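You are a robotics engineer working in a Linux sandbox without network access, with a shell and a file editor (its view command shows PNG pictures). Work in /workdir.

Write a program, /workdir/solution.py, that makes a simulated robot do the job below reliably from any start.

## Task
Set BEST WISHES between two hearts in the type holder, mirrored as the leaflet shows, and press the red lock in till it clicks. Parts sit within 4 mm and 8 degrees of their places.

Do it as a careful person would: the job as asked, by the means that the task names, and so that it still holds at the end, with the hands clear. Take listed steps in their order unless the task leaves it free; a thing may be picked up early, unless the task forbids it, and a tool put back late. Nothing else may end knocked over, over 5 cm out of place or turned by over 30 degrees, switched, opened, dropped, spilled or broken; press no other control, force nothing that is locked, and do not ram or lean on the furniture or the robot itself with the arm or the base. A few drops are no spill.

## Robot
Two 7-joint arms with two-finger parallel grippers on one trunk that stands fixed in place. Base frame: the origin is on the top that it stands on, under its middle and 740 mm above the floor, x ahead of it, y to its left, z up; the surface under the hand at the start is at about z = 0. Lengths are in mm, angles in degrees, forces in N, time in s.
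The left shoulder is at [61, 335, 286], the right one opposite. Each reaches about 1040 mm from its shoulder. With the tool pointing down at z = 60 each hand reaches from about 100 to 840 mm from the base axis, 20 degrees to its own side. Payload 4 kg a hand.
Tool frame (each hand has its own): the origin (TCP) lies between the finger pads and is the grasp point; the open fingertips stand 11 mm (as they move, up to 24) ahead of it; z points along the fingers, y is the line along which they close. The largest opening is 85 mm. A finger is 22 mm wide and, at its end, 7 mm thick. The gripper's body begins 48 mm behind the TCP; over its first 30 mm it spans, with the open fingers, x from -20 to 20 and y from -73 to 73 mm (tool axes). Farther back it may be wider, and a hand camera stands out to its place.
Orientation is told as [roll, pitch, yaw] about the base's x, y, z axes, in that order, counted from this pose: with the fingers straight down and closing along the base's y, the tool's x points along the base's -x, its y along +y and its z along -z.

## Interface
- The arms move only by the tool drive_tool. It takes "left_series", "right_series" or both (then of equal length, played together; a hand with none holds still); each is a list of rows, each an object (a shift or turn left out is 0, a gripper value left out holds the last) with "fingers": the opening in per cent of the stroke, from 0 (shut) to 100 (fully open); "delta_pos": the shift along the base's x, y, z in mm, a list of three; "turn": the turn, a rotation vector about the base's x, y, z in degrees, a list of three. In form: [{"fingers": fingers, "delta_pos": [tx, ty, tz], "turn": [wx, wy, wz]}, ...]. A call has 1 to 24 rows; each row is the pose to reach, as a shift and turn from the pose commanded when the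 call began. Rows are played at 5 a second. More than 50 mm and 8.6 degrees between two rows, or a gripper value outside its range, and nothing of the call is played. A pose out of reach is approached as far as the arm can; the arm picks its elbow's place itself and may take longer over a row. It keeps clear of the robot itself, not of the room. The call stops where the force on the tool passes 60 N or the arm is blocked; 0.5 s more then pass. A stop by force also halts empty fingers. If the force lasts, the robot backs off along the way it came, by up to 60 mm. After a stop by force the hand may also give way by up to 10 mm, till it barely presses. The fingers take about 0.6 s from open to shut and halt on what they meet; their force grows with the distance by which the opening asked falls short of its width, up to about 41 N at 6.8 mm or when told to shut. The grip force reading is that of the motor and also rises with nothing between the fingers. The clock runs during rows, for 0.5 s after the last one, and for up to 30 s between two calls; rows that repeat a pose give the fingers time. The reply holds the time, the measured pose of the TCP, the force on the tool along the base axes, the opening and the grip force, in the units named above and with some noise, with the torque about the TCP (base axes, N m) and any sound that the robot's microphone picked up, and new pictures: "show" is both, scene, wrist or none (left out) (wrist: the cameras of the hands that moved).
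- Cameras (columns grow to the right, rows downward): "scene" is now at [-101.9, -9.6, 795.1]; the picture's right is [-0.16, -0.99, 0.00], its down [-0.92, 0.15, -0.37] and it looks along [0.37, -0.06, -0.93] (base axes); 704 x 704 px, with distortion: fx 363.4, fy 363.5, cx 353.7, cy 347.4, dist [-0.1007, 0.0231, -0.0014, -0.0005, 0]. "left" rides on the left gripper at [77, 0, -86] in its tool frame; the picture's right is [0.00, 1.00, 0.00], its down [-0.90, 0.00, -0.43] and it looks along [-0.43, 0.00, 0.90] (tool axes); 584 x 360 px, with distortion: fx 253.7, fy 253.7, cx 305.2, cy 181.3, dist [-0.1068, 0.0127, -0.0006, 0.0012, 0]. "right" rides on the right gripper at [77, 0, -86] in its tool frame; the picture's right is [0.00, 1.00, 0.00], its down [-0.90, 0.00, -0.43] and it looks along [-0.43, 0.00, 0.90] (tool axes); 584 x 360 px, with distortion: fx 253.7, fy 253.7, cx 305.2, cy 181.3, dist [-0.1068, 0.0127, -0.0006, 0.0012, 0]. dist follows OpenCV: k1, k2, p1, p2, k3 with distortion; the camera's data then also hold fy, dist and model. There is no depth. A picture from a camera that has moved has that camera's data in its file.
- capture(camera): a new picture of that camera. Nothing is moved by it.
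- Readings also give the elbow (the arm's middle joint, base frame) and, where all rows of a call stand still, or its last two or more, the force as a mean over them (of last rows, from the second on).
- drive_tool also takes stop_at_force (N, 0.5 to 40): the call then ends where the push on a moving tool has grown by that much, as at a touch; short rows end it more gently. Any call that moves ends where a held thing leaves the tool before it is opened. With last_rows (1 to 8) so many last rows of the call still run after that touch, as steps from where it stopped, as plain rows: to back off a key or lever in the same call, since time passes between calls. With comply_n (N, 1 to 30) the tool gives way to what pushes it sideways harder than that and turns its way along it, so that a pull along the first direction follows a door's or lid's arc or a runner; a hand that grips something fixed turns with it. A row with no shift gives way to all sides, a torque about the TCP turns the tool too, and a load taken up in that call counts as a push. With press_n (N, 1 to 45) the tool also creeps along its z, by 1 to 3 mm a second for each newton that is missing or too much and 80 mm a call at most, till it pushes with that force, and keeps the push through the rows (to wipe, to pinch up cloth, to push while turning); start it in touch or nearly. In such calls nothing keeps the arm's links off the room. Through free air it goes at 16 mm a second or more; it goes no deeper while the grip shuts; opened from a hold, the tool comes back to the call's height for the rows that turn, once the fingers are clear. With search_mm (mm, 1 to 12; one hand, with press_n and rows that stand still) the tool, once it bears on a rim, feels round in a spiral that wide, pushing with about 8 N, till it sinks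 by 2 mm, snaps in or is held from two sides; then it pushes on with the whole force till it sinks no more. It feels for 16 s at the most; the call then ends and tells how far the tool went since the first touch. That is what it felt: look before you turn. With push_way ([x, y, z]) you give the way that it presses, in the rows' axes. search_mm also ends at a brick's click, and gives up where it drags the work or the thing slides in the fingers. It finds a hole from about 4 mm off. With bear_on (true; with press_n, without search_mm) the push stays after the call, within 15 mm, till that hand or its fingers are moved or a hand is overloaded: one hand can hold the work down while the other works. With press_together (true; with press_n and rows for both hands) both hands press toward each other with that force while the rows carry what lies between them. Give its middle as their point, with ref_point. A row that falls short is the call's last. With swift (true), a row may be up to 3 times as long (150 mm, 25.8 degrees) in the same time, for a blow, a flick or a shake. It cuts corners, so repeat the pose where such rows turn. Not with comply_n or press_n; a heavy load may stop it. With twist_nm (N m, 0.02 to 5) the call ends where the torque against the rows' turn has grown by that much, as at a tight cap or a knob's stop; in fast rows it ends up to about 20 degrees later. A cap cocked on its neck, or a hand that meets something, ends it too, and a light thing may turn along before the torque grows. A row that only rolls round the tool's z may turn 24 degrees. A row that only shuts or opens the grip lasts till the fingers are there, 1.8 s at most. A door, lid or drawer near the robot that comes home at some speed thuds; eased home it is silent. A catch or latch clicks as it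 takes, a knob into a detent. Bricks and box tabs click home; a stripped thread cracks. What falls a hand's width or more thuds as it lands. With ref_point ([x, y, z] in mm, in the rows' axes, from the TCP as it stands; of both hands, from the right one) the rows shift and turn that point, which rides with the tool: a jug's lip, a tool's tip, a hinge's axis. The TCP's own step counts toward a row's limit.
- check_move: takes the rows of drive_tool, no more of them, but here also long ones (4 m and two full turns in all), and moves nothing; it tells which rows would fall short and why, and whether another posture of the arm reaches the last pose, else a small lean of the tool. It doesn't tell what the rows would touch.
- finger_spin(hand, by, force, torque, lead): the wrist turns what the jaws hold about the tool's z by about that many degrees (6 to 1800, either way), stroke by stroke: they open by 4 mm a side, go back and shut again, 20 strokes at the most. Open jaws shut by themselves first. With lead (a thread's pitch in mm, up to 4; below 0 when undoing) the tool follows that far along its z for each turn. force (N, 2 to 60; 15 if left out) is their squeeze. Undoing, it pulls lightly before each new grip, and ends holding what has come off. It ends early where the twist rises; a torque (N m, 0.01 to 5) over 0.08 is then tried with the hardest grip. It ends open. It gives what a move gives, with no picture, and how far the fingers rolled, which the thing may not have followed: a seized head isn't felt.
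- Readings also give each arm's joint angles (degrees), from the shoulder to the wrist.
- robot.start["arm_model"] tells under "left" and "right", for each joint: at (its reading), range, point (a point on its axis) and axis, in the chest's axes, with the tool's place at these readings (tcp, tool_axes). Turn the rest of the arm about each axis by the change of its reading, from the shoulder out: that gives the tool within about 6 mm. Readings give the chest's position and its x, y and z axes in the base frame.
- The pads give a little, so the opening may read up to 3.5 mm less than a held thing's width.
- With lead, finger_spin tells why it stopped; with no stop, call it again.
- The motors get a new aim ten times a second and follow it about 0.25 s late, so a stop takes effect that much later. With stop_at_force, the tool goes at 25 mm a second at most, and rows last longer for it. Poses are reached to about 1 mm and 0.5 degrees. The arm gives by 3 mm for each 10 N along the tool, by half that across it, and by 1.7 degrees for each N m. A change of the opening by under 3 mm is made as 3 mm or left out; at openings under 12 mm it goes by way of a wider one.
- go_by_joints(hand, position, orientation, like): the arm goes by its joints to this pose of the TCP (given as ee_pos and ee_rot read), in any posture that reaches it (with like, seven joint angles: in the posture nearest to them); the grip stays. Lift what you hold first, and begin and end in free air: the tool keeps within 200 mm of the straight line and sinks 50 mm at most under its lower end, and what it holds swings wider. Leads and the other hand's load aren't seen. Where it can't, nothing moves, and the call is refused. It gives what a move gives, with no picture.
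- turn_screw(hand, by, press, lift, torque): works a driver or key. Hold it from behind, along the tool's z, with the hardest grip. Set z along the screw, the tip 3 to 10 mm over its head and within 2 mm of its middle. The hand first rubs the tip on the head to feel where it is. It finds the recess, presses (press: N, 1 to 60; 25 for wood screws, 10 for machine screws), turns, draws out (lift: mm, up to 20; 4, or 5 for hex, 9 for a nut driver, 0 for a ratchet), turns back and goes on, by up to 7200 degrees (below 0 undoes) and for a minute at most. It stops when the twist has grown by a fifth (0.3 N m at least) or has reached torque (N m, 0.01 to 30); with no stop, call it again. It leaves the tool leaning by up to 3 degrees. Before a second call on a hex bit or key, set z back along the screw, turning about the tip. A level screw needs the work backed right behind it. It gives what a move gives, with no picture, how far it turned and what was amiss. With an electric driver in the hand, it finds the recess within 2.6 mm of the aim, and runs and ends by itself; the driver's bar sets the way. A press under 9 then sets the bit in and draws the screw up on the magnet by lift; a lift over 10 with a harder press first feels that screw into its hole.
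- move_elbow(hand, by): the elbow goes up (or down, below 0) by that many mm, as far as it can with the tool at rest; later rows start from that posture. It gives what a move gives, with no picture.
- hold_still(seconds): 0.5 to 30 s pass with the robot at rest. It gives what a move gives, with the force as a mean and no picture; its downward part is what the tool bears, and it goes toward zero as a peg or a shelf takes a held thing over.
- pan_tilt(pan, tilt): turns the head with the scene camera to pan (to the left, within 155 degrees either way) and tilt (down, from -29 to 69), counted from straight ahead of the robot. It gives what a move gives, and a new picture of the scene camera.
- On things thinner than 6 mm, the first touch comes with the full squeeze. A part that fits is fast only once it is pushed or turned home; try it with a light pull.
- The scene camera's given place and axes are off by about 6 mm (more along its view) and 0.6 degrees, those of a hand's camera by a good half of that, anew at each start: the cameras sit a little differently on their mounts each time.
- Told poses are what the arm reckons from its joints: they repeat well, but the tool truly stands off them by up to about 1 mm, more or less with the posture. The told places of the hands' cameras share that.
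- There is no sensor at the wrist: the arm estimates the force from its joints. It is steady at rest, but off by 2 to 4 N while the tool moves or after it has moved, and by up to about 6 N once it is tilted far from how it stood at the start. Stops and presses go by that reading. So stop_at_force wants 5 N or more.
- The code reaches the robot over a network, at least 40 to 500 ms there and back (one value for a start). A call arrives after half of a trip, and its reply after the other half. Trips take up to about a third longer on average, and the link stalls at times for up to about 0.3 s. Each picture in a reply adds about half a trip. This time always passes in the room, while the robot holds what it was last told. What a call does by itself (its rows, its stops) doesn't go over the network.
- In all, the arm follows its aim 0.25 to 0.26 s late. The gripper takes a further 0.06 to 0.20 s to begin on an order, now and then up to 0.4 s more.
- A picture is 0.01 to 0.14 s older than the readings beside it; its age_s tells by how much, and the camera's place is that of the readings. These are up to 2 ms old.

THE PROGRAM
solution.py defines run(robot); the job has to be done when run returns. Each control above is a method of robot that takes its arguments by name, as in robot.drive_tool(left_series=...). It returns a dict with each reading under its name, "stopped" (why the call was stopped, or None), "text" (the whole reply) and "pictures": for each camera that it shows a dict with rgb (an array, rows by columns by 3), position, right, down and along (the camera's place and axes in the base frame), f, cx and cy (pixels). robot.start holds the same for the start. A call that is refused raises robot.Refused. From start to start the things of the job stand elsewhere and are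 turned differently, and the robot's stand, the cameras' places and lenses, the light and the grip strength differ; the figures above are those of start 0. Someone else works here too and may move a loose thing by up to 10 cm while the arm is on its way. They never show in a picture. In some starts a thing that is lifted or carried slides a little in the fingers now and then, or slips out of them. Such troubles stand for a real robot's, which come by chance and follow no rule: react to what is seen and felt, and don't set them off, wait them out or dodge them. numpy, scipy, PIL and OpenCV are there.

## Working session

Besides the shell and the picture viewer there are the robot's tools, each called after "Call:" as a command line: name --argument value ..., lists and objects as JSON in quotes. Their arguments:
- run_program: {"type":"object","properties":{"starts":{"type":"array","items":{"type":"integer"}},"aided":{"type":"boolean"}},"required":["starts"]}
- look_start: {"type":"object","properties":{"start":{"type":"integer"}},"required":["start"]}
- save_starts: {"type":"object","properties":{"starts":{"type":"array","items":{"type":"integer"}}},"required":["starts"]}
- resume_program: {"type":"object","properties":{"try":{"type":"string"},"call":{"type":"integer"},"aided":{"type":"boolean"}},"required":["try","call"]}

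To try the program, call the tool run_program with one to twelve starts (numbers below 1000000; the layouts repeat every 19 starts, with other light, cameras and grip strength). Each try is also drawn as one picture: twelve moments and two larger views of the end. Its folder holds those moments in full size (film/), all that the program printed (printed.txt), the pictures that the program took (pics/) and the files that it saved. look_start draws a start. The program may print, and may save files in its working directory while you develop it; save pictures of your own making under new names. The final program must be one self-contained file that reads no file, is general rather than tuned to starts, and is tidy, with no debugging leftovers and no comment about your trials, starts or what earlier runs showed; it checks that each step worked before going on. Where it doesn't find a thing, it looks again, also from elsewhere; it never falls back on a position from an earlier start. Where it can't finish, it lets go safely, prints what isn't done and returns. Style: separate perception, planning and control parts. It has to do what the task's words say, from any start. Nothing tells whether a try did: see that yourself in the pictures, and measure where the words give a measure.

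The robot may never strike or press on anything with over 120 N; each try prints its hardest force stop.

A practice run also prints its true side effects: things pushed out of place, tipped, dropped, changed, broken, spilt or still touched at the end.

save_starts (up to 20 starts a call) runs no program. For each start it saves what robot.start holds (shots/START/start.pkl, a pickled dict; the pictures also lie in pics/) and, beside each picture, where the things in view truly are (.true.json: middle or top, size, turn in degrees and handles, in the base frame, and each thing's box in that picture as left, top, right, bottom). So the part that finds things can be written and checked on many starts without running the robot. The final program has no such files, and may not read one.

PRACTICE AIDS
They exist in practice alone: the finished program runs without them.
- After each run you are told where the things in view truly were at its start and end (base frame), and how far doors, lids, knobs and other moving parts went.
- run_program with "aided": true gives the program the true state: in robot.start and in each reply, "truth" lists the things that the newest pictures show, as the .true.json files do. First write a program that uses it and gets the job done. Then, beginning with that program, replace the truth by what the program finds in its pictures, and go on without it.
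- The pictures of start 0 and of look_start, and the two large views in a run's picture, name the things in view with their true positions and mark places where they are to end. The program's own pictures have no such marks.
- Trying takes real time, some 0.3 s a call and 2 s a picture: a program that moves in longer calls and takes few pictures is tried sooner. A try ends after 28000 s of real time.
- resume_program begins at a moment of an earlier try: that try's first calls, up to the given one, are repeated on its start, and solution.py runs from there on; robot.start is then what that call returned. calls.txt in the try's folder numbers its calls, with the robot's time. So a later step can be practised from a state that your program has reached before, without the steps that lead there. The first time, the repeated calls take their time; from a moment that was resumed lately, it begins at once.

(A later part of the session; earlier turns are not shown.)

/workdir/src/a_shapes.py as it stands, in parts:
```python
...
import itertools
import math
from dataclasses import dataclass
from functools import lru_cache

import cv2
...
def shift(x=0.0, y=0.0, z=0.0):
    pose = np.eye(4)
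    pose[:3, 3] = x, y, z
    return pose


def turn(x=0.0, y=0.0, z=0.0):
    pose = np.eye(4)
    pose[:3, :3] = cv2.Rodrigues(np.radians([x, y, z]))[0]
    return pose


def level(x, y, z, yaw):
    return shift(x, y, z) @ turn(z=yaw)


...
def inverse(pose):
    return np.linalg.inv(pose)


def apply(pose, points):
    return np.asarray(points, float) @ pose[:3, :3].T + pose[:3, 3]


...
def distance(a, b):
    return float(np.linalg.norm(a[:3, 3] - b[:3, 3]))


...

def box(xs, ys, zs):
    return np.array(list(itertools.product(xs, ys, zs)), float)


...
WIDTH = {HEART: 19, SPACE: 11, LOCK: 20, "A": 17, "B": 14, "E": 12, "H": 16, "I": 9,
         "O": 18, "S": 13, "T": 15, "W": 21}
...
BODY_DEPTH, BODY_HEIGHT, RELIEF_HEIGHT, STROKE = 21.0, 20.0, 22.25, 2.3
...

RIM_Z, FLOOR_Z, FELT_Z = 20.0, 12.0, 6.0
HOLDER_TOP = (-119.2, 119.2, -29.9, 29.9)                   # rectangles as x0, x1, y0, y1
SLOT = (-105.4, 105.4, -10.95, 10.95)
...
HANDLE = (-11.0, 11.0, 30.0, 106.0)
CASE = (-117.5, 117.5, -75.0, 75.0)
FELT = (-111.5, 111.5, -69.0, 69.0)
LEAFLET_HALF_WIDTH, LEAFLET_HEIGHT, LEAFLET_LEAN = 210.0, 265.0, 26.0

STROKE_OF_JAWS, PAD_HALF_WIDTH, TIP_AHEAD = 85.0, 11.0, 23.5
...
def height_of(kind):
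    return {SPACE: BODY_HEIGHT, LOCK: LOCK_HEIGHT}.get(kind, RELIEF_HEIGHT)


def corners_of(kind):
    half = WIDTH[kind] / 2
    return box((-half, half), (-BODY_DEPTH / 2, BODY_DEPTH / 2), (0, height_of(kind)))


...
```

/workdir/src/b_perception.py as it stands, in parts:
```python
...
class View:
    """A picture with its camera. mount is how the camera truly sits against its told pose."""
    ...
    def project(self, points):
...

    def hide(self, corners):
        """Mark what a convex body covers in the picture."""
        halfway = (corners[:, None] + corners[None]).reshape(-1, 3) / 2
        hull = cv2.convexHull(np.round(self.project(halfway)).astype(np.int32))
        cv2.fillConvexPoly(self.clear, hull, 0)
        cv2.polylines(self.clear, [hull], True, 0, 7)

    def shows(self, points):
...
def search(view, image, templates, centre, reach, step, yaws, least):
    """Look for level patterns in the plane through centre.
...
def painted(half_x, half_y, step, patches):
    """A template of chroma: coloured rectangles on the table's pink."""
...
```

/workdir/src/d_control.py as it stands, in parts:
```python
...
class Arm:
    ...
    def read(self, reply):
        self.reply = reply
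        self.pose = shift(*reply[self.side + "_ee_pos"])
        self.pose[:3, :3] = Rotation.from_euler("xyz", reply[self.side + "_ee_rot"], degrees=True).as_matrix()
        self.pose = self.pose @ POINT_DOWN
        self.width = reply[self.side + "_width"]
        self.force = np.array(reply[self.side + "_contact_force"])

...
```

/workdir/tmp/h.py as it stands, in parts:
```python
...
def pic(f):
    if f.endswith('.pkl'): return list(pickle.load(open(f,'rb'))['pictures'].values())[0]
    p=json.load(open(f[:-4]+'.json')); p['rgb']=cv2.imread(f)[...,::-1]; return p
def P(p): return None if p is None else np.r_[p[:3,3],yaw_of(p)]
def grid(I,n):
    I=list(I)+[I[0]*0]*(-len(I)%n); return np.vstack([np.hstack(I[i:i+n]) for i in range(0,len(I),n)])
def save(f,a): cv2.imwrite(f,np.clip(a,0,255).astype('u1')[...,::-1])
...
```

```bash
cd /workdir && cat src/c_planning.py src/d_control.py src/z_dev.py; cat tmp/h.py tmp/last.py
```

```text
# ======================================================================================
# Planning
# ======================================================================================

SIDES = {"left": 1, "right": -1}
GRIP_DEPTH = 9.5            # how far the pads reach down a piece's body
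CLEAR_Z = 42.0              # a carried piece's foot passes over all others at this height
OPEN_TO_PICK, OPEN_TO_LEAVE = 36.0, 30.0
TIP_IN = 10.0               # how far a piece leans as its foot enters the slot


def place_of(index):
    """A piece's place in the holder's frame: the line is spread evenly over the slot."""
    widths = [WIDTH[kind] for kind in LINE]
    if LINE[index] == LOCK:
        return shift(SLOT[0] + widths[index] / 2 + 1.2, 0, FLOOR_Z)
    gap = (SLOT[1] - SLOT[0] - sum(widths) - 1.5) / (len(LINE) - 1)
    return shift(SLOT[1] - sum(widths[:index]) - widths[index] / 2 - gap * (index + 1), 0, FLOOR_Z)


def line_box(count):
    """The corners, in the holder's frame, of a box around the first pieces of the line."""
    end = place_of(count - 1)[0, 3] - WIDTH[LINE[count - 1]] / 2
    return box((end, SLOT[1]), SLOT[2:], (RIM_Z, FLOOR_Z + RELIEF_HEIGHT))


def grip_on(kind, way):
    """The tool's pose in a piece's frame, turned by way (0 or 180).

    The pads are wider than a piece, so they end just short of the face that meets its neighbour.
    """
    return level(WIDTH[kind] / 2 - 1.0 - PAD_HALF_WIDTH, 0, BODY_HEIGHT - GRIP_DEPTH + TIP_AHEAD,
                 way) @ POINT_DOWN


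def entry_of(index):
    """Where a piece enters the slot, with some room to its neighbour."""
    return place_of(index) @ shift(x=-2.5)


def way_into_slot(index, side):
    """The poses of a piece, in the holder's frame, from just over the rim down to its place.

    The slot has less play than the arm, so the piece leans: one edge of its foot dips in well
    clear of the wall, goes over to that wall, and the piece rights itself along it.
    """
    place = place_of(index)
    x = (place if LINE[index] == LOCK else entry_of(index))[0, 3]

    def on_edge(from_wall, depth, lean):
        return (shift(x, side * (SLOT[3] - from_wall), RIM_Z - depth) @ turn(x=-side * lean)
                @ shift(y=-side * BODY_DEPTH / 2))

    return [on_edge(1.6, -2, TIP_IN / 2), on_edge(1.6, -2, TIP_IN), on_edge(1.6, 0, TIP_IN),
            on_edge(1.6, 2, TIP_IN), on_edge(0.8, 2, TIP_IN), on_edge(0.0, 2, TIP_IN),
            on_edge(-0.2, 2, TIP_IN * 0.65), on_edge(-0.3, 2, TIP_IN * 0.3), on_edge(-0.3, 2.5, 0),
            shift(x, 0, FLOOR_Z + 3), shift(x, 0, FLOOR_Z + 1.2), place @ shift(z=1.2),
            place @ shift(z=1.2), place @ shift(z=-0.3)]


def wrist_winding(side, shoulder, pose):
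    """The tool's yaw, not wrapped, at which the wrist is least wound, and how far it is wound."""
    x, y = pose[:2, 3] - shoulder
    slack = SIDES[side] * 170 + math.degrees(math.atan2(y, x))
    wound = wrap(yaw_of(pose) - slack)
    return slack + wound, abs(wound)


def room_to_leaflet(tool, leaflet):
    """How far the hand and its camera stay from the leaflet."""
    if leaflet is None:
        return math.inf
    balls = np.array([(0, 0, 5, 35), (0, 0, -55, 70), (77, 0, -86, 35), (0, 0, -150, 80)], float)
    x, off, up = apply(inverse(leaflet @ turn(x=-LEAFLET_LEAN)) @ tool, balls[:, :3]).T
    beside = np.maximum(np.abs(x) - LEAFLET_HALF_WIDTH, 0)
    above = np.maximum(up - LEAFLET_HEIGHT / math.cos(math.radians(LEAFLET_LEAN)), 0)
    return float((np.sqrt(beside ** 2 + above ** 2 + np.minimum(off, 0) ** 2) - balls[:, 3]).min())


def looking_at(point, yaw, height):
    """A pose of the tool at this height from which its camera sees a point clear of the fingers."""
    return level(point[0], point[1], height, yaw) @ shift(x=55 - 0.2 * height) @ POINT_DOWN


def straight_way(start, end, yaw_change, pace):
    """Poses on a straight line, eased at both ends, at most pace mm apart."""
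    lean = turn_between(turn(z=yaw_change) @ start, end)
    steps = max(2, math.ceil(1.5 * max(distance(start, end) / pace,
                                       (abs(yaw_change) + np.linalg.norm(lean)) / 8.4)))
    poses = []
    for t in np.arange(1, steps + 1) / steps:
        share = t * t * (3 - 2 * t)
        pose = turn(z=(share - 1) * yaw_change) @ turn(*(share * lean)) @ turn(z=yaw_change) @ start
        pose[:3, 3] = start[:3, 3] + share * (end[:3, 3] - start[:3, 3])
        poses.append(pose)
    return poses


# ======================================================================================
# Control
# ======================================================================================

ROWS_PER_CALL = 24


class Trouble(Exception):
    """A step did not work out."""


class Arm:
    """One arm with its gripper and its camera."""

    def __init__(self, robot, side):
        self.robot, self.side = robot, side
        self.shoulder = np.array(robot.start["arm_model"][side]["point"][0][:2])
        self.mount = np.eye(4)
        self.read(robot.start)
        self.aim, self.yaw = self.pose, yaw_of(self.pose)
        self.rest = level(350, SIDES[side] * 490, 180, SIDES[side] * 110) @ POINT_DOWN

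    def read(self, reply):
        self.reply = reply
        self.pose = shift(*reply[self.side + "_ee_pos"])
        self.pose[:3, :3] = Rotation.from_euler("xyz", reply[self.side + "_ee_rot"], degrees=True).as_matrix()
        self.pose = self.pose @ POINT_DOWN
        self.width = reply[self.side + "_width"]
        self.force = np.array(reply[self.side + "_contact_force"])

    def set_aim(self, pose):
        self.yaw += wrap(yaw_of(pose) - yaw_of(self.aim))
        self.aim = pose

    def follow(self, poses, opening=None, **options):
        """Play poses as rows. Tells whether all of them were played."""
        fingers = {} if opening is None else {"fingers": 100 * opening / STROKE_OF_JAWS}
        for first in range(0, len(poses), ROWS_PER_CALL):
            part = poses[first:first + ROWS_PER_CALL]
            rows = [{"delta_pos": (pose[:3, 3] - self.aim[:3, 3]).tolist(),
                     "turn": turn_between(self.aim, pose).tolist(), **fingers} for pose in part]
            self.read(self.robot.drive_tool(**{self.side + "_series": rows}, **options))
            if self.reply["stopped"]:
                reached = int(np.argmin([distance(p, self.pose) + angle(p, self.pose) for p in part]))
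                part = part[:reached] + [self.pose]
            for pose in part:
                self.set_aim(pose)
            if self.reply["stopped"]:
                return False
        return True

    def move(self, pose, opening=None, pace=40.0):
        """Go straight to a pose through free air and come to rest there."""
        change = wrap(yaw_of(pose) - self.yaw)
        if abs(change) > 20 or distance(self.aim, pose) > 60:
            change = wrist_winding(self.side, self.shoulder, pose)[0] - self.yaw
        played = self.follow(straight_way(self.aim, pose, change, pace) + [pose] * 2, opening)
        if not played or distance(self.pose, pose) > 3 or angle(self.pose, pose) > 2:
            self.set_aim(self.pose)
            raise Trouble(f"the {self.side} hand did not get where it was sent")
        self.aim = shift(*0.2 * (self.pose[:3, 3] - self.aim[:3, 3])) @ self.aim

    def rise_to(self, height):
        if self.aim[2, 3] < height - 1:
            self.move(shift(z=height - self.aim[2, 3]) @ self.aim, pace=20)

    def set_jaws(self, opening):
        self.follow([self.aim] * 4, opening)

    def go_to_rest(self):
        if distance(self.aim, self.rest) > 10:
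            self.rise_to(100)
            self.move(self.rest, OPEN_TO_PICK, pace=48)

    def look(self):
        view = View(self.robot.capture(camera=self.side)["pictures"][self.side], self.mount)
        for corners in gripper_boxes(self.width):
            view.hide(apply(self.pose, corners))
        return view


class Job:
    def __init__(self, robot):
        self.robot = robot
        self.arms = [Arm(robot, side) for side in SIDES]
        self.holder = self.leaflet = None
        self.stock = []
        self.count = 0

    def scene(self):
        return View(self.robot.capture(camera="scene")["pictures"]["scene"])

    def take_turn(self, arm):
        for other in self.arms:
            if other is not arm:
                other.go_to_rest()
        return arm

    def nearest_arm(self, pose):
        return min(self.arms, key=lambda arm: np.linalg.norm(arm.shoulder - pose[:2, 3]))

    def calibrate(self, arm):
        for _ in range(4):
            poses = [self.holder @ level(x, y, z, yaw) @ POINT_DOWN
                     for x, y, z, yaw in ((0, 30, 110, 90), (-40, 0, 75, 0), (40, 0, 75, 180), (0, -35, 80, -90))]
            poses.sort(key=lambda pose: SIDES[arm.side] * wrist_winding(arm.side, arm.shoulder, pose)[0])
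            views = []
            for pose in poses:
                arm.move(pose, OPEN_TO_PICK)
                views.append(arm.look())
            guess = spot_holder(max(views, key=lambda v: v.pose[2, 3]), self.holder[:2, 3], 260)
            fit = guess is not None and fit_mount(views, guess)
            if fit:
                arm.mount, self.holder = fit
                return
            arm.go_to_rest()
            self.holder = spot_holder(self.scene(), (350, 0), 550)
        raise Trouble("calibration")

    def survey(self, case):
        arm = self.take_turn(self.nearest_arm(case))
        arm.move(looking_at(case[:2, 3], yaw_of(case) - 90, 125), OPEN_TO_PICK)
        pieces = find_pieces(arm.look(), list(WIDTH), case[:3, 3], 125)
        for piece in pieces:
            if piece.kind in TWO_WAY:
                period = 90 if piece.kind == LOCK else 180
                off = yaw_of(piece.pose) - yaw_of(case)
                piece.pose = piece.pose @ turn(z=wrap(off, period) - off)
        self.stock += pieces

    def see_holder(self, arm, piece=None):
        view = arm.look()
        if piece is not None:
            view.hide(apply(piece.pose, corners_of(piece.kind)))
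        if self.count:
            view.hide(apply(self.holder, line_box(self.count)))
        holder = fit_holder(view, self.holder)
        if holder is None:
            raise Trouble("holder lost")
        self.holder = holder
        return view

    def set_piece(self, index):
        kind = LINE[index]
        piece = next(p for p in self.stock if p.kind == kind)
        self.stock.remove(piece)
        arm = self.take_turn(self.nearest_arm(piece.pose))

        def cost(way):
            ends = [pose @ grip_on(kind, way) for pose in (piece.pose, self.holder @ place_of(index))]
            return max(wrist_winding(arm.side, arm.shoulder, pose)[1] for pose in ends)
        grip = grip_on(kind, min((0, 180), key=cost))
        arm.move(shift(z=CLEAR_Z - FELT_Z) @ piece.pose @ grip, OPEN_TO_PICK)
        piece = fit_piece(arm.look(), kind, piece.pose)
        if piece.score < SURE:
            raise Trouble("piece lost")
        arm.move(piece.pose @ grip, pace=10)
        arm.set_jaws(0)
        piece = fit_piece(arm.look(), kind, piece.pose)
        held = inverse(arm.pose) @ piece.pose
        arm.move(shift(z=CLEAR_Z - FELT_Z) @ arm.aim, pace=15)
        for z in (CLEAR_Z, RIM_Z + 4):
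            arm.move(self.holder @ entry_of(index) @ shift(z=z - FLOOR_Z) @ grip, pace=30 if z == CLEAR_Z else 8)
            view = self.see_holder(arm, Piece(kind, arm.pose @ held))
            seen = fit_piece(view, kind, arm.pose @ held)
        held = shift(*(inverse(arm.pose) @ seen.pose)[:3, 3] - inverse(grip)[:3, 3]) @ inverse(grip)
        way = [self.holder @ pose @ inverse(held) for pose in way_into_slot(index, 1 if index % 2 else -1)]
        arm.follow(way, stop_at_force=14)
        arm.set_jaws(OPEN_TO_LEAVE)
        arm.rise_to(75)
        self.count += 1
        fit_piece(self.see_holder(arm), kind, self.holder @ place_of(index))
        if kind == LOCK:
            top = self.holder @ place_of(index) @ level(0, 0, LOCK_HEIGHT + TIP_AHEAD, yaw_of(grip)) @ POINT_DOWN
            arm.move(shift(z=15) @ top)
            arm.set_jaws(0)
            arm.follow(straight_way(arm.aim, shift(z=-3) @ top, 0, 2), stop_at_force=6)
            for n in (15, 30, 45):
                arm.follow([arm.aim] * 8, press_n=n)
            arm.set_aim(arm.pose)
            arm.rise_to(100)

    def do(self):
        for arm in self.arms:
            arm.go_to_rest()
        scene = self.scene()
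        self.holder = spot_holder(scene, (350, 0), 550)
        self.leaflet = spot_leaflet(scene, (500, 0), 650)
        cases = spot_cases(scene, (350, 0), 700)
        for arm in self.arms[::-1]:
            self.calibrate(self.take_turn(arm))
            for case in cases:
                if self.nearest_arm(case) is arm:
                    self.survey(case)
        for index in range(len(LINE)):
            self.set_piece(index)
        for arm in self.arms:
            arm.go_to_rest()


def run(robot):
    Job(robot).do()


# ---- dev logging (not part of the final file)
import sys, traceback
np.set_printoptions(precision=2, suppress=True, linewidth=200)
_log = open("log.txt", "w")
_J = [None]; _truth = [None]
def L(*a): print(*a, file=_log, flush=True)
def _P(p): return None if p is None else np.r_[p[:3, 3], yaw_of(p)]
def _who():
    f = sys._getframe(2); n = []
    while f and len(n) < 3:
        if f.f_code.co_name not in ("w", "<lambda>", "<listcomp>", "<genexpr>"): n.append(f.f_code.co_name)
        f = f.f_back
    return "<".join(n)
def _wrap(owner, name, after):
    g = owner[name] if isinstance(owner, dict) else getattr(owner, name)
    def w(*a, **k):
        r = g(*a, **k); after(r, *a, **k); return r
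    if isinstance(owner, dict): owner[name] = w
    else: setattr(owner, name, w)
_STD = ("time", "left_", "right_", "chest", "head", "left joints", "right joints")
def _f(r, arm, poses, opening=None, **o):
    extra = [l for l in arm.reply["text"].split("\n") if not l.startswith(_STD)]
    L(f"{arm.reply['time']:6.1f}", arm.side[0], _who(), len(poses), _P(arm.pose), "err", arm.pose[:3, 3] - poses[-1][:3, 3], "F", arm.force, "w", arm.width,
      "j", np.round(arm.reply[arm.side + "_joint angles"]).astype(int), o or "", extra or "")
_wrap(Arm, "follow", _f)
_wrap(Job, "__init__", lambda r, j, robot: _J.__setitem__(0, j))
_wrap(globals(), "fit_holder", lambda r, v, g, *a, **k: L("   holder", _P(r), None if r is None else _P(inverse(g) @ r)))
_wrap(globals(), "fit_mount", lambda r, v, g: L("   mount", r and (r[0][:3, 3], turn_between(np.eye(4), r[0]), _P(r[1]))))
_wrap(globals(), "spot_holder", lambda r, *a: L("   spot", _P(r)))
_wrap(globals(), "find_pieces", lambda r, *a: L("   found", [(p.kind, _P(p.pose).round(0).tolist(), round(float(p.score), 3)) for p in r]))
def _fp(r, v, kind, g, *a, **k):
    who = _who()
    if "find_" not in who:
        d = inverse(g) @ r.pose
        L("   piece", who.split("<")[0], kind, round(r.score, 3), "d", d[:3, 3], turn_between(np.eye(4), d), "inH", _P(inverse(_J[0].holder) @ r.pose))
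_wrap(globals(), "fit_piece", _fp)
def _ti(self, *a): L("TROUBLE", *a); print("TROUBLE", _J[0].count, *a)
Trouble.__init__ = _ti
_run = run
def run(robot):
    try: _run(robot)
    except Exception: traceback.print_exc(file=sys.stdout, limit=-3)
    T = robot.capture(camera="scene").get("truth")
    if T:
        H = [t for t in T if t["name"] == "type holder"][0]
        H = level(*H["centre"][:2], 0, H["yaw"]) @ shift(y=-38)
        for t in T: L("truth", t["name"], _P(inverse(H) @ level(*t["centre"], t["yaw"])), t["tilt"], t["foot_top_z"])
import sys,glob,json,pickle,time,re
import numpy as np
np.set_printoptions(precision=2,suppress=True,linewidth=170)
exec(''.join(open(f).read() for f in sorted(glob.glob('/workdir/src/[a-d]_*.py'))))
def pic(f):
    if f.endswith('.pkl'): return list(pickle.load(open(f,'rb'))['pictures'].values())[0]
    p=json.load(open(f[:-4]+'.json')); p['rgb']=cv2.imread(f)[...,::-1]; return p
def P(p): return None if p is None else np.r_[p[:3,3],yaw_of(p)]
def grid(I,n):
    I=list(I)+[I[0]*0]*(-len(I)%n); return np.vstack([np.hstack(I[i:i+n]) for i in range(0,len(I),n)])
def save(f,a): cv2.imwrite(f,np.clip(a,0,255).astype('u1')[...,::-1])
def mounts(run):
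    out={};side=None
    for l in open(f'runs/{run}/log.txt'):
        m=re.match(r'\s*[\d.]+ ([lr]) ',l)
        if m: side={'l':'left','r':'right'}[m[1]]
        if l.strip().startswith('mount (array'):
            v=[float(x) for x in re.findall(r'-?\d+\.?\d*',l)]; out[side]=twist(v[:6]); out['H']=level(*v[6:10])
    return out
_c=np.eye(4); _c[:3,:3]=np.array([[0,1,0],[-.9028,0,-.43],[-.43,0,.9028]]).T; _c[:3,3]=76.8,0,-85.5
def tool_of(v): return v.told@inverse(_c)
def pics(run,side=''): return sorted(glob.glob(f'runs/{run}/pics/*{side}.png'),key=lambda f:int(f.split('/')[-1].split('_')[0]))
from h import *
# usage: last.py cols scale run:idx ...
I=[]
for a in sys.argv[3:]:
    r,i=a.split(':'); fs=sorted(glob.glob(f'runs/{r}/pics/*.png'),key=lambda f:int(f.split('/')[-1].split('_')[0]))
    for j in i.split(','):
        f=fs[int(j)] if int(j)<0 else [f for f in fs if int(f.split('/')[-1].split('_')[0])==int(j)][0]
        a=cv2.imread(f)[...,::-1]; a=a[::-1,::-1] if 'scene' not in f else a[120:480,60:644]
        I.append(cv2.resize(a.copy(),None,fx=float(sys.argv[2]),fy=float(sys.argv[2]),interpolation=cv2.INTER_CUBIC))
save('tmp/a.png',grid(I,int(sys.argv[1])))
```

```bash
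cd /workdir && ls runs; ls runs/009*; cat tmp/x_slip.py; ls shots/0 shots/0/pics; python3 -c "
import json
T=json.load(open('shots/0/pics/000_scene.true.json'))
print(type(T), len(T))
print(json.dumps(T)[:1500])"
```

```text
002_start1
003_start0
004_start16
005_start16
006_start16
007_start1
008_start10
008_start16
009_start10
009_start11
009_start13
009_start15
009_start16
009_start7
runs/009_start10:
calls.txt
film
film.png
log.txt
pics
printed.txt
solution.py

runs/009_start11:
calls.txt
film
film.png
log.txt
pics
printed.txt
solution.py

runs/009_start13:
calls.txt
film
film.png
log.txt
pics
printed.txt
solution.py

runs/009_start15:
calls.txt
film
film.png
log.txt
pics
printed.txt
solution.py

runs/009_start16:
calls.txt
film
film.png
log.txt
pics
printed.txt
solution.py

runs/009_start7:
calls.txt
film
film.png
log.txt
pics
printed.txt
solution.py
def run(robot):
    job=Job(robot); arm=job.arms[1]
    def tr(n):
        T=arm.reply['truth']; return [t for t in T if t['name']==n and t['centre'][1]<0][0]
    names={'I':'letter i type','E':'letter e type','T':'letter t type','lock':'spring lock','heart':'heart type'}
    out=[]; gone=set()
    for i,kind in enumerate(['I']*6+['E']*3+['T']*3+['lock']*2+['heart']*2):
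        if kind in gone: continue
        t=tr(names[kind]); p=level(*t['centre'][:2],6,t['yaw']); g=grip_on(kind,0)
        if i%3==2: g[0,3]=0
        try:
            arm.move(shift(z=36)@p@g,36); arm.move(p@g,pace=15)
        except Trouble: gone.add(kind); arm.rise_to(100); continue
        arm.set_jaws(0); w=[arm.width]
        def rel():
            t=tr(names[kind]); return np.r_[apply(inverse(arm.pose),t['centre']),t['tilt']]
        r0=rel(); L('grip',kind,r0)
        try:
            arm.move(shift(z=36)@p@g,pace=15); r1=rel()-r0; w.append(arm.width)
            a=arm.aim; b=shift(0,150,0)@a
            if not arm.follow(straight_way(a,b,0,30)+straight_way(b,a,0,30)): raise Trouble('carry')
            r2=rel()-r0; w.append(arm.width)
            out.append(f"{kind}{'c' if i%3==2 else ''}"+(f"{r1.round(1)}{r2.round(1)}{w}" if abs(r2).max()>1.3 else ''))
            arm.move(shift(z=max(0,r2[2]-.5))@p@g,pace=15)
        except Trouble:
            t=tr(names[kind]); out.append(f"{kind}{'c' if i%3==2 else ''} DROP {r0.round(1)} {w} {arm.reply['stopped'][:20]} tool{arm.pose[:3,3].round()} {t['centre']} {t['tilt']}")
            if t['tilt']>3 or t['foot_top_z'][0]!=6: gone.add(kind)
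        arm.set_jaws(36); arm.rise_to(76)
    print(' | '.join(out))
shots/0:
pics
start.pkl

shots/0/pics:
000_left.json
000_left.png
000_left.true.json
000_right.json
000_right.png
000_right.true.json
000_scene.json
000_scene.png
000_scene.true.json
<class 'dict'> 2
{"time_s": 0.0, "things": [{"name": "type holder", "centre": [409.0, -50.0, 11.0], "size": [239.0, 136.0, 21.0], "yaw": -90.0, "tilt": 0, "foot_top_z": [0.0, 21.0], "box": [287, 249, 386, 305]}, {"name": "heart type", "centre": [417.0, -284.0, 18.0], "size": [19.0, 21.0, 23.0], "yaw": -115.0, "tilt": 0, "foot_top_z": [6.0, 29.0], "box": [418, 249, 428, 262]}, {"name": "letter b type", "centre": [200.0, 265.0, 18.0], "size": [14.0, 21.0, 23.0], "yaw": -110.0, "tilt": 0, "foot_top_z": [6.0, 29.0], "box": [204, 362, 217, 375]}, {"name": "letter e type", "centre": [368.0, -376.0, 18.0], "size": [12.0, 21.0, 23.0], "yaw": -118.0, "tilt": 0, "foot_top_z": [6.0, 29.0], "box": [459, 260, 467, 273]}, {"name": "letter s type", "centre": [186.0, 214.0, 18.0], "size": [13.0, 21.0, 23.0], "yaw": -101.0, "tilt": 0, "foot_top_z": [6.0, 29.0], "box": [228, 365, 237, 377]}, {"name": "letter t type", "centre": [393.0, -330.0, 18.0], "size": [15.0, 21.0, 23.0], "yaw": -120.0, "tilt": 0, "foot_top_z": [6.0, 29.0], "box": [438, 254, 448, 267]}, {"name": "word space", "centre": [214.0, 315.0, 16.0], "size": [11.0, 21.0, 20.0], "yaw": -103.0, "tilt": 0, "foot_top_z": [6.0, 26.0], "box": [184, 360, 194, 372]}, {"name": "letter w type", "centre": [230.0, 148.0, 18.0], "size": [21.0, 21.0, 23.0], "yaw": -110.0, "tilt": 0, "foot_top_z": [6.0, 29.0], "box": [254, 342, 267, 355]}, {"name": "letter i type", "centre": [291.0, -394.0, 18.0], "size": [9.0, 21.0, 23.0], "yaw": -118.0, "tilt": 0, "foot_top_z":
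```

View /workdir/start0/pics/000_scene.png

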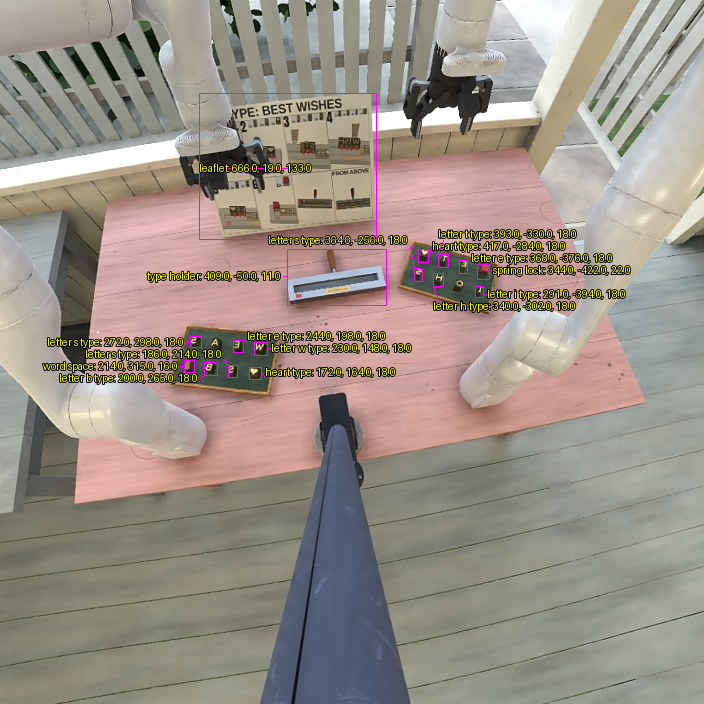

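```bash
cd /workdir && cat > tmp/q1.py <<'E'
from h import *
s=pickle.load(open('shots/0/start.pkl','rb'))
print(s['arm_model']['left']['range'], s['arm_model']['left']['point'][:2], s['arm_model']['right']['point'][:2]); print([k for k in s])
for i in range(19):
    T=json.load(open(f'shots/{i}/pics/000_scene.true.json'))['things']
    s=pickle.load(open(f'shots/{i}/start.pkl','rb'))
    sh={k:np.array(s['arm_model'][k]['point'][0][:2]) for k in ('left','right')}
    lf=[t for t in T if t['name']=='leaflet'][0]; H=[t for t in T if t['name']=='type holder'][0]
    L=level(*lf['centre'][:2],0,lf['yaw'])@shift(y=-lf['size'][1]/2); H=level(*H['centre'][:2],0,H['yaw'])@shift(y=-38)
    pts=[t['centre'] for t in T if t['name'] not in('leaflet','type holder')]
    def d(p):
        q=apply(inverse(L),p); return np.hypot(np.maximum(abs(q[:,0])-210,0),np.maximum(-q[:,1],np.maximum(q[:,1]-130,0))).min().round()
    r=np.array([[np.linalg.norm(np.array(p[:2])-sh[k]) for k in sh] for p in pts])
    sl=apply(H,[(95,0,0),(-95,0,0)]); rs=np.array([[np.linalg.norm(np.array(p[:2])-sh[k]) for k in sh] for p in sl])
    print(i,'leaf d',d(pts),d(sl),'dead',(r.min(1)<250).sum(),'both',((r.min(1)<250)&(r.max(1)>700)).sum(),'rmin',r.min().round(),'slot r',rs.round().ravel(),'H',P(H).round(), lf['size'])
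E
PYTHONPATH=tmp python3 tmp/q1.py; ls runs/005_start16/ | grep F; cat > tmp/q2.py <<'E'
from h import *
fs=sorted(glob.glob('runs/005_start16/F*.pkl'))
I=[pic(f)['rgb'][::-1,::-1] for f in fs][:4]
save('tmp/a.png',grid(I,2))
E
PYTHONPATH=tmp python3 tmp/q2.py
```

```text
Fleft0.pkl
Fleft21.pkl
Fleft35.pkl
Fleft50.pkl
Fright0.pkl
Fright21.pkl
Fright35.pkl
Fright50.pklTraceback (most recent call last):
  File "/workdir/tmp/q1.py", line 1, in <module>
    from h import *
  File "/workdir/tmp/h.py", line 4, in <module>
    exec(''.join(open(f).read() for f in sorted(glob.glob('/workdir/src/[a-d]_*.py'))))
    ~~~~^^^^^^^^^^^^^^^^^^^^^^^^^^^^^^^^^^^^^^^^^^^^^^^^^^^^^^^^^^^^^^^^^^^^^^^^^^^^^^^
  File "<string>", line 14, in <module>
ModuleNotFoundError: No module named 'cv2'
Traceback (most recent call last):
  File "/workdir/tmp/q2.py", line 1, in <module>
    from h import *
  File "/workdir/tmp/h.py", line 4, in <module>
    exec(''.join(open(f).read() for f in sorted(glob.glob('/workdir/src/[a-d]_*.py'))))
    ~~~~^^^^^^^^^^^^^^^^^^^^^^^^^^^^^^^^^^^^^^^^^^^^^^^^^^^^^^^^^^^^^^^^^^^^^^^^^^^^^^^
  File "<string>", line 14, in <module>
ModuleNotFoundError: No module named 'cv2'
```

View /workdir/tmp/a.png

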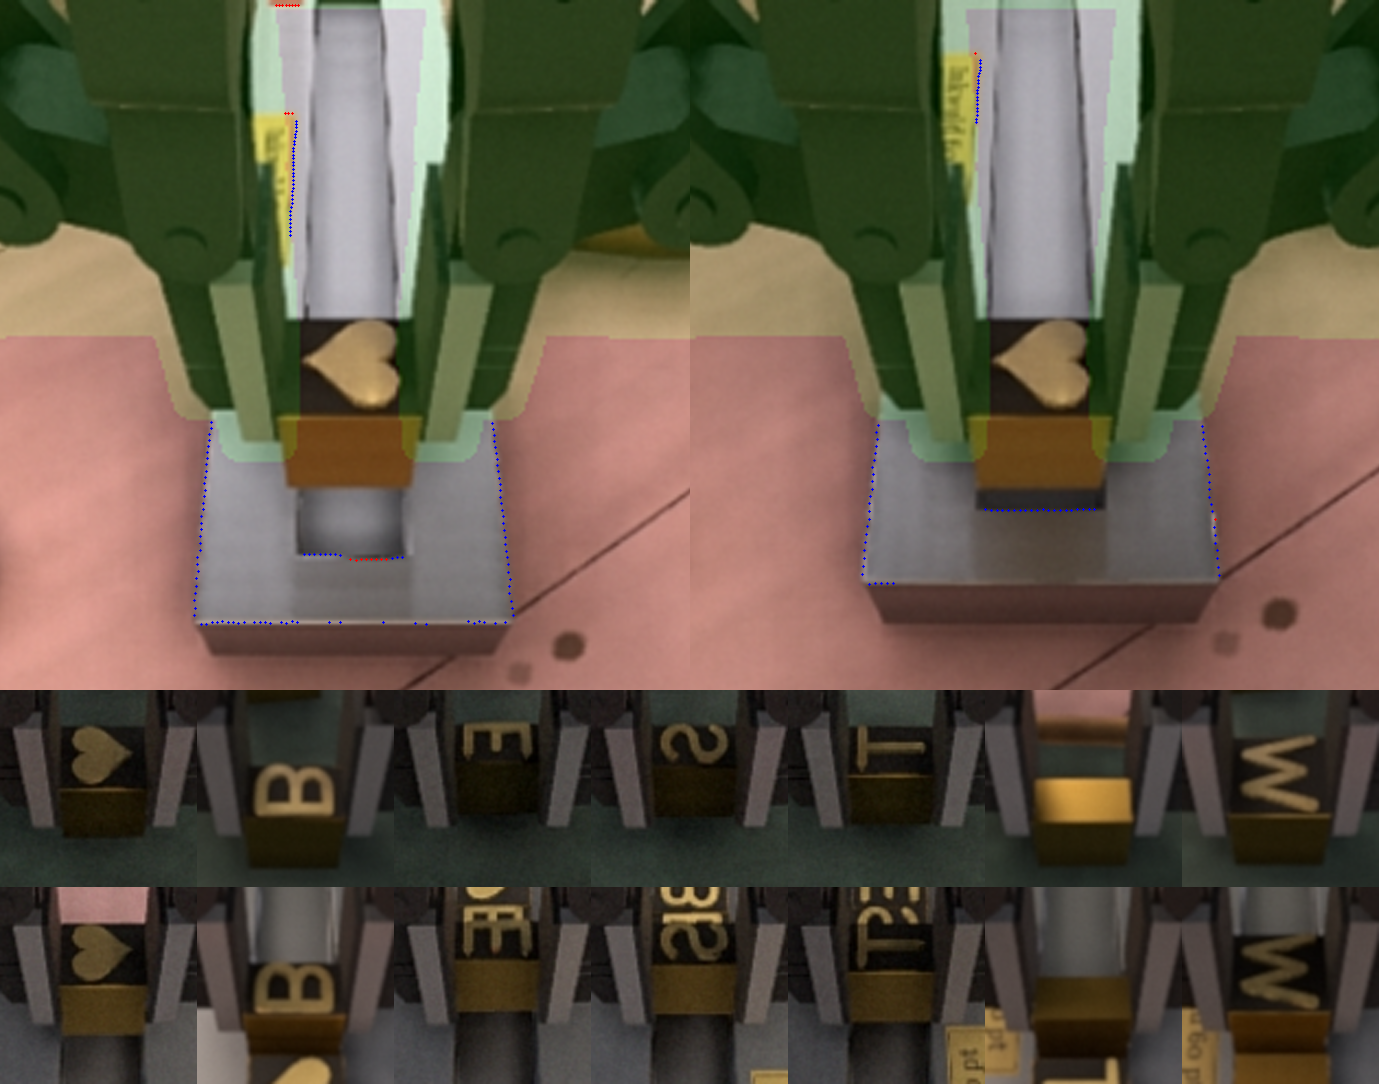

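```bash
cd /workdir && python3 tmp/q1.py; python3 tmp/q2.py
```

```text
[[-175.0, 175.0], [-126.0, 126.0], [-175.0, 175.0], [2.0, 145.0], [-175.0, 175.0], [-117.0, 117.0], [-175.0, 175.0]] [[60.0, 330.0, -128.3], [60.7, 335.3, 0.0]] [[60.0, -330.0, -128.3], [56.7, -334.3, 0.0]]
['stopped', 'text', 'time', 'left_ee_pos', 'left_ee_rot', 'left_contact_force', 'left_moment', 'left_width', 'left_grasp_force', 'left_joint angles', 'left_elbow', 'right_ee_pos', 'right_ee_rot', 'right_contact_force', 'right_moment', 'right_width', 'right_grasp_force', 'right_joint angles', 'right_elbow', 'chest position', 'chest axes', 'head pan, tilt', 'pictures', 'arm_model']
0 leaf d 174.0 193.0 dead 8 both 1 rmin 154.0 slot r [568. 362. 422. 487.] H [371. -50.   0. -90.] [420.0, 193.0, 265.0]
1 leaf d 188.0 159.0 dead 5 both 0 rmin 160.0 slot r [576. 344. 448. 485.] H [374. -68.   0. -99.] [420.0, 193.0, 265.0]
2 leaf d 121.0 215.0 dead 3 both 1 rmin 202.0 slot r [382. 330. 309. 519.] H [ 245.   52.    0. -123.] [420.0, 193.0, 265.0]Traceback (most recent call last):
  File "/workdir/tmp/q1.py", line 8, in <module>
    lf=[t for t in T if t['name']=='leaflet'][0]; H=[t for t in T if t['name']=='type holder'][0]
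       ~~~~~~~~~~~~~~~~~~~~~~~~~~~~~~~~~~~~~~^^^
IndexError: list index out of range
```

View /workdir/tmp/a.png

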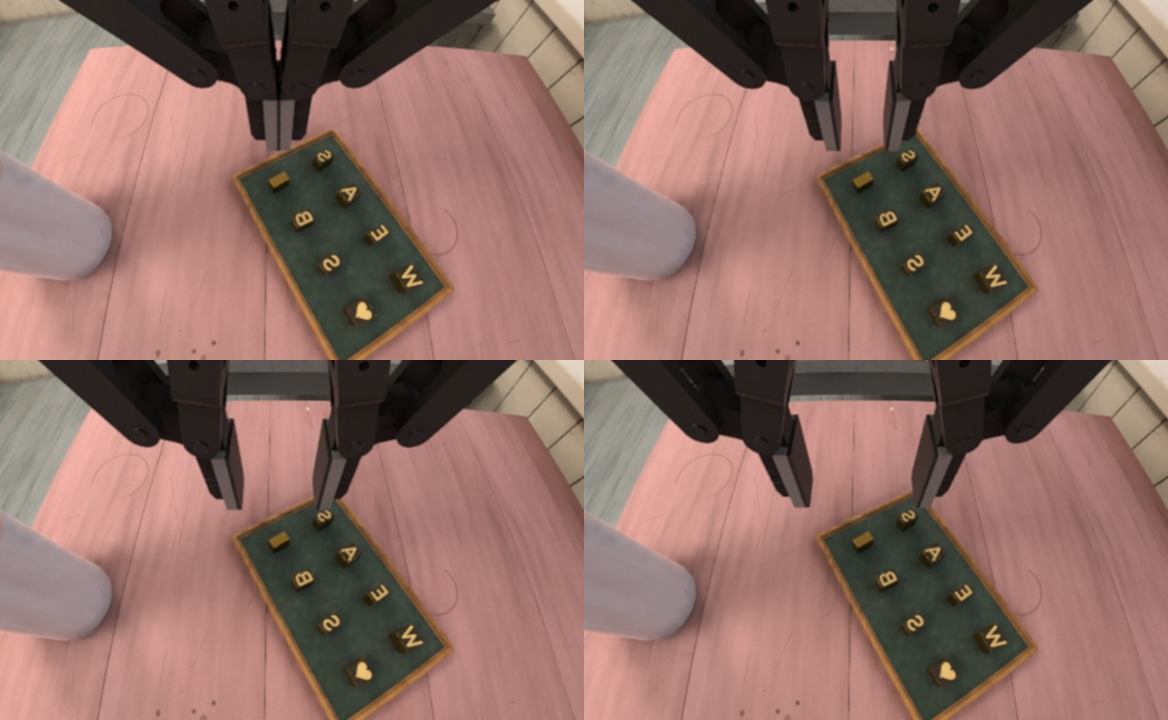

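```bash
cd /workdir && python3 - <<'E'
import re
s=open('tmp/q1.py').read()
s=s.replace("T=json.load(open(f'shots/{i}/pics/000_scene.true.json'))['things']","T=list({str(t['centre']):t for c in ('scene','left','right') for t in json.load(open(f'shots/{i}/pics/000_{c}.true.json'))['things']}.values())\n    if not any(t['name']=='leaflet' for t in T): T.append(dict(name='leaflet',centre=[2000,0,0],yaw=-90,size=[0,0,0]))\n    if not any(t['name']=='type holder' for t in T): continue").replace(", lf['size']","").replace("print(s['arm","#")
open('tmp/q1.py','w').write(s)
E
python3 tmp/q1.py; cat tmp/t1.py | head -40
```

```text
0 leaf d 174.0 193.0 dead 8 both 1 rmin 154.0 slot r [568. 362. 422. 487.] H [371. -50.   0. -90.]
1 leaf d 188.0 159.0 dead 5 both 0 rmin 160.0 slot r [576. 344. 448. 485.] H [374. -68.   0. -99.]
2 leaf d 121.0 215.0 dead 3 both 1 rmin 202.0 slot r [382. 330. 309. 519.] H [ 245.   52.    0. -123.]
3 leaf d 1628.0 1629.0 dead 3 both 1 rmin 217.0 slot r [547. 375. 366. 374.] H [299. -58.   0. -41.]
4 leaf d 141.0 128.0 dead 4 both 3 rmin 156.0 slot r [438. 329. 544. 470.] H [ 348.  -60.    0. -178.]
5 leaf d 1598.0 1541.0 dead 2 both 0 rmin 191.0 slot r [423. 360. 547. 491.] H [364. -41.   0. 178.]
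6 leaf d 111.0 164.0 dead 5 both 2 rmin 188.0 slot r [485. 354. 458. 218.] H [ 221. -103.    0.   12.]
7 leaf d 105.0 101.0 dead 7 both 0 rmin 121.0 slot r [408. 303. 402. 477.] H [ 270.   -3.    0. -146.]
8 leaf d 1502.0 1658.0 dead 1 both 0 rmin 224.0 slot r [435. 433. 274. 423.] H [256.  39.   0. -25.]
9 leaf d 119.0 86.0 dead 6 both 1 rmin 127.0 slot r [498. 490. 382. 367.] H [333.  -7.   0.   1.]
10 leaf d 1536.0 1524.0 dead 0 both 0 rmin 283.0 slot r [370. 473. 557. 507.] H [397.  13.   0. 146.]
11 leaf d 98.0 77.0 dead 5 both 0 rmin 148.0 slot r [544. 463. 505. 282.] H [349. -97.   0.  22.]
12 leaf d 1615.0 1556.0 dead 5 both 0 rmin 198.0 slot r [402. 364. 525. 489.] H [349. -25.   0. 178.]
13 leaf d 1560.0 1731.0 dead 4 both 0 rmin 189.0 slot r [513. 270. 353. 430.] H [262. -49.   0. -94.]
14 leaf d 1639.0 1562.0 dead 7 both 2 rmin 135.0 slot r [398. 382. 567. 446.] H [353. -51.   0. 154.]
15 leaf d 1605.0 1642.0 dead 4 both 2 rmin 228.0 slot r [453. 372. 358. 549.] H [ 331.   40.    0. -106.]
16 leaf d 116.0 256.0 dead 1 both 1 rmin 249.0 slot r [424. 330. 260. 498.] H [237.  42.   0. -88.]
17 leaf d 96.0 108.0 dead 5 both 2 rmin 189.0 slot r [418. 504. 327. 384.] H [285.  45.   0.   9.]
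18 leaf d 84.0 195.0 dead 6 both 2 rmin 151.0 slot r [495. 282. 316. 427.] H [241. -31.   0. -82.]
from h import *
import h
_s=h.search; best=[]
def s2(*a):
    m=_s(*a); o=[]
    for x in m:
        if all(distance(x[2],y[2])>130 or (x[1]=='holder' and angle(x[2],y[2])>90) for y in o): o.append(x)
    best.append(np.array([x[0] for x in o[:3]])); return m
h.search=s2
for s in range(19):
    d=pickle.load(open(f'shots/{s}/start.pkl','rb')); v=View(d['pictures']['scene']); T={}
    for f in glob.glob(f'shots/{s}/pics/*.true.json'): T.update({t['name']:t for t in json.load(open(f))['things']})
    t0=time.time(); best.clear()
    H=spot_holder(v,(350,0),550); C=spot_cases(v,(350,0),700); L=spot_leaflet(v,(500,0),650)
    t=T['type holder']; Ht=level(*t['centre'][:2],0,t['yaw'])@shift(y=-38); t=T.get('leaflet')
    print(s,P(inverse(Ht)@H),len(C),t and L is not None and P(inverse(level(*t['centre'][:2],0,t['yaw'])@shift(y=-96.5))@L),*best,round(time.time()-t0,1))
```

```bash
cd /workdir && mkdir -p old && cp -r src old/src1 && python3 - <<'E'
s=open('src/a_shapes.py').read()
s=s.replace('''import math
from dataclasses import dataclass
''','''import math
from collections import Counter
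from dataclasses import dataclass, field
''')
s=s.replace('''def box(xs, ys, zs):
    return np.array(list(itertools.product(xs, ys, zs)), float)
''','''def unit(vectors):
    return vectors / (np.linalg.norm(vectors, axis=-1, keepdims=True) + 1e-12)


def angle_about(axis, start, end):
    return math.degrees(math.atan2(np.cross(start, end) @ axis, start @ end))


def lattice(xs, ys, zs):
    return np.array(list(itertools.product(xs, ys, zs)), float)


CUBE = lattice((-1, 1), (-1, 1), (-1, 1))
CUBE_TURNS = [turn(*vector).round() for vector in Rotation.create_group("O").as_rotvec(degrees=True)]


def block(x0, x1, y0, y1, z0, z1):
    """A box, as the matrix that takes CUBE to its corners. A pose times a block is a block."""
    return shift((x0 + x1) / 2, (y0 + y1) / 2, (z0 + z1) / 2) @ np.diag(
        [abs(x1 - x0) / 2, abs(y1 - y0) / 2, abs(z1 - z0) / 2, 1])


def gap_between(blocks, others):
    """The least gap between two sets of blocks, by separating axes; below 0 where they overlap."""
    a, b = (m[..., :3, :].swapaxes(-1, -2).reshape(-1, 4, 3)
            for m in np.broadcast_arrays(np.array(blocks)[:, None], np.array(others)[None]))
    edges = np.concatenate([a[:, :3], b[:, :3]], 1)
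    crossed = np.cross(a[:, :3, None], b[:, None, :3]).reshape(-1, 9, 3) + (0, 0, 1e-6)
    axes = unit(np.concatenate([edges, crossed], 1))
    apart = np.abs(axes @ (a - b)[:, 3, :, None])[..., 0] - np.abs(axes @ edges.swapaxes(1, 2)).sum(2)
    return float(apart.max(1).min())
''')
i=s.index('def corners_of(kind)')
s=s[:i]+'''def body_of(kind):
    return block(-WIDTH[kind] / 2, WIDTH[kind] / 2, -BODY_DEPTH / 2, BODY_DEPTH / 2, 0, height_of(kind))


def tray_blocks(outer, inner, floor, rim):
    """The floor and the four walls of a tray."""
    (x0, x1, y0, y1), (u0, u1, v0, v1) = outer, inner
    walls = ((x0, u0, y0, y1), (u1, x1, y0, y1), (x0, x1, y0, v0), (x0, x1, v1, y1))
    return [block(*outer, 0, floor)] + [block(*wall, 0, rim) for wall in walls]


@lru_cache(None)
def finger_blocks(opening):
    """The pads, the fingers behind them and their knuckles, in the tool's frame."""
    return np.array([block(-half, half, side * opening / 2, side * (opening / 2 + thick), *along)
                     for half, thick, along in ((PAD_HALF_WIDTH, 7.5, (-14, TIP_AHEAD)),
                                                (8, 13, (-14, 17)), (18, 40, (-48, -12)))
                     for side in (-1, 1)])


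@lru_cache(None)
def hand_blocks(opening):
    """The fingers, the gripper's body, the wrist and the camera, in the tool's frame."""
    return np.array([*finger_blocks(opening), block(-20, 20, -73, 73, -78, -48),
                     block(-46, 46, -55, 55, -360, -78), block(40, 105, -28, 28, -135, -70)])


TABLE_BLOCK = block(-1000, 2000, -2000, 2000, -100, 0)
HOLDER_BLOCKS = np.array(tray_blocks(HOLDER_TOP, SLOT, FLOOR_Z, RIM_Z) + [block(*HANDLE, 0, RIM_Z + 1)])
CASE_BLOCKS = np.array(tray_blocks(CASE, FELT, FELT_Z, CASE_RIM_Z))
LEAFLET_BLOCK = turn(x=-LEAFLET_LEAN) @ block(-LEAFLET_HALF_WIDTH, LEAFLET_HALF_WIDTH, 0, 170, 0, LEAFLET_LENGTH)
POST_BLOCK = block(-45, 45, -45, 45, 0, 330)                # the foot of an arm or of the head's mast


@dataclass(eq=False)
class Piece:
    kind: str
    pose: np.ndarray
    score: float = 0.0

    @property
    def body(self):
        return self.pose @ body_of(self.kind)

    @property
    def upright(self):
        return self.pose[2, 2] > 0.999

'''
s=s.replace("RIM_Z, FLOOR_Z, FELT_Z = 20.0, 12.0, 6.0","RIM_Z, FLOOR_Z, CASE_RIM_Z, FELT_Z = 20.0, 12.0, 11.0, 6.0")
s=s.replace("LEAFLET_HALF_WIDTH, LEAFLET_HEIGHT, LEAFLET_LEAN = 210.0, 265.0, 26.0","LEAFLET_HALF_WIDTH, LEAFLET_LENGTH, LEAFLET_LEAN = 210.0, 295.0, 26.0")
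open('src/a_shapes.py','w').write(s)

s=open('src/b_perception.py').read()
s=s.replace("box((","lattice((")
s=s.replace('''    def hide(self, corners):
        """Mark what a convex body covers in the picture."""
        halfway = (corners[:, None] + corners[None]).reshape(-1, 3) / 2
        hull = cv2.convexHull(np.round(self.project(halfway)).astype(np.int32))
        cv2.fillConvexPoly(self.clear, hull, 0)
        cv2.polylines(self.clear, [hull], True, 0, 7)
''','''    def cover(self, blocks, margin):
        """The pixels that blocks cover, with a margin of some pixels."""
        covered = np.zeros_like(self.clear)
        for body in blocks:
            points = apply(body, lattice(*[np.linspace(-1, 1, 5)] * 3))
            hull = cv2.convexHull(np.round(self.project(points)).astype(np.int32))
            cv2.fillConvexPoly(covered, hull, 1)
            cv2.polylines(covered, [hull], True, 1, 2 * margin + 1)
        return covered > 0

    def hide(self, blocks):
        self.clear[self.cover(blocks, 2)] = 0
''')
open('src/b_perception.py','w').write(s)
E
cat > tmp/t1b.py <<'E'
from h import *
template = painted(128, 86, 4, [(CASE, (0.14, 0.14)), (FELT, (-0.06, 0.04))])
for s in range(19):
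    d=pickle.load(open(f'shots/{s}/start.pkl','rb')); v=View(d['pictures']['scene'])
    o=[]
    for x in search(v,v.chroma,{'c':template},(350,0,6),700,4,range(-180,0,4),0.55):
        if all(distance(x[2],y[2])>130 for y in o): o.append(x)
    print(s,*[(round(x[0],2),P(x[2])[[0,1,3]].round().astype(int).tolist()) for x in o[:4]])
print({t['name'] for s in range(19) for t in json.load(open(f'shots/{s}/pics/000_scene.true.json'))['things']})
E
python3 tmp/t1b.py
```

```text
0 (0.83, [232, 240, -104]) (0.73, [368, -338, -116])
1 (0.84, [252, 211, -96]) (0.72, [377, -389, -96])
2 (0.81, [392, 330, -84]) (0.78, [288, -274, -88]) (0.62, [132, 499, -124])
3 (0.85, [316, 275, -88]) (0.72, [364, -320, -84])
4 (0.82, [426, 186, -68]) (0.73, [293, -395, -52]) (0.58, [144, -471, -52])
5 (0.82, [355, 168, -104]) (0.72, [310, -314, -60]) (0.65, [143, -487, -56])
6 (0.81, [343, 253, -104]) (0.74, [271, -317, -92]) (0.6, [140, 506, -108])
7 (0.84, [222, 260, -84]) (0.76, [374, -320, -72]) (0.56, [144, -530, -76])
8 (0.8, [482, 348, -92]) (0.76, [314, -237, -88]) (0.62, [141, 484, -108]) (0.55, [136, -493, -60])
9 (0.85, [258, 298, -64]) (0.76, [355, -234, -72])
10 (0.83, [397, 255, -72]) (0.75, [416, -346, -60])
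11 (0.84, [216, 179, -96]) (0.73, [352, -344, -72]) (0.57, [120, -491, -80])
12 (0.85, [323, 218, -56]) (0.74, [334, -350, -76]) (0.57, [138, 473, -104])
13 (0.84, [278, 231, -92]) (0.7, [405, -349, -68]) (0.63, [152, -486, -56])
14 (0.84, [330, 235, -96]) (0.76, [273, -370, -52]) (0.7, [714, 477, -88]) (0.67, [713, -412, -88])
15 (0.81, [314, 339, -88]) (0.76, [363, -240, -84]) (0.66, [138, 506, -120]) (0.59, [131, -477, -60])
16 (0.82, [348, 331, -60]) (0.74, [360, -281, -92]) (0.62, [119, -479, -72]) (0.58, [104, 469, -104])
17 (0.83, [278, 335, -92]) (0.77, [331, -168, -60]) (0.64, [138, 506, -120])
18 (0.83, [413, 265, -100]) (0.75, [257, -330, -64]) (0.56, [130, -506, -80])
{'type case', 'letter h type', 'heart type', 'letter t type', 'letter i type', 'word space', 'leaflet', 'spring lock', 'letter e type', 'letter w type', 'letter b type', 'type holder', 'letter s type', 'letter o type', 'letter a type'}
```

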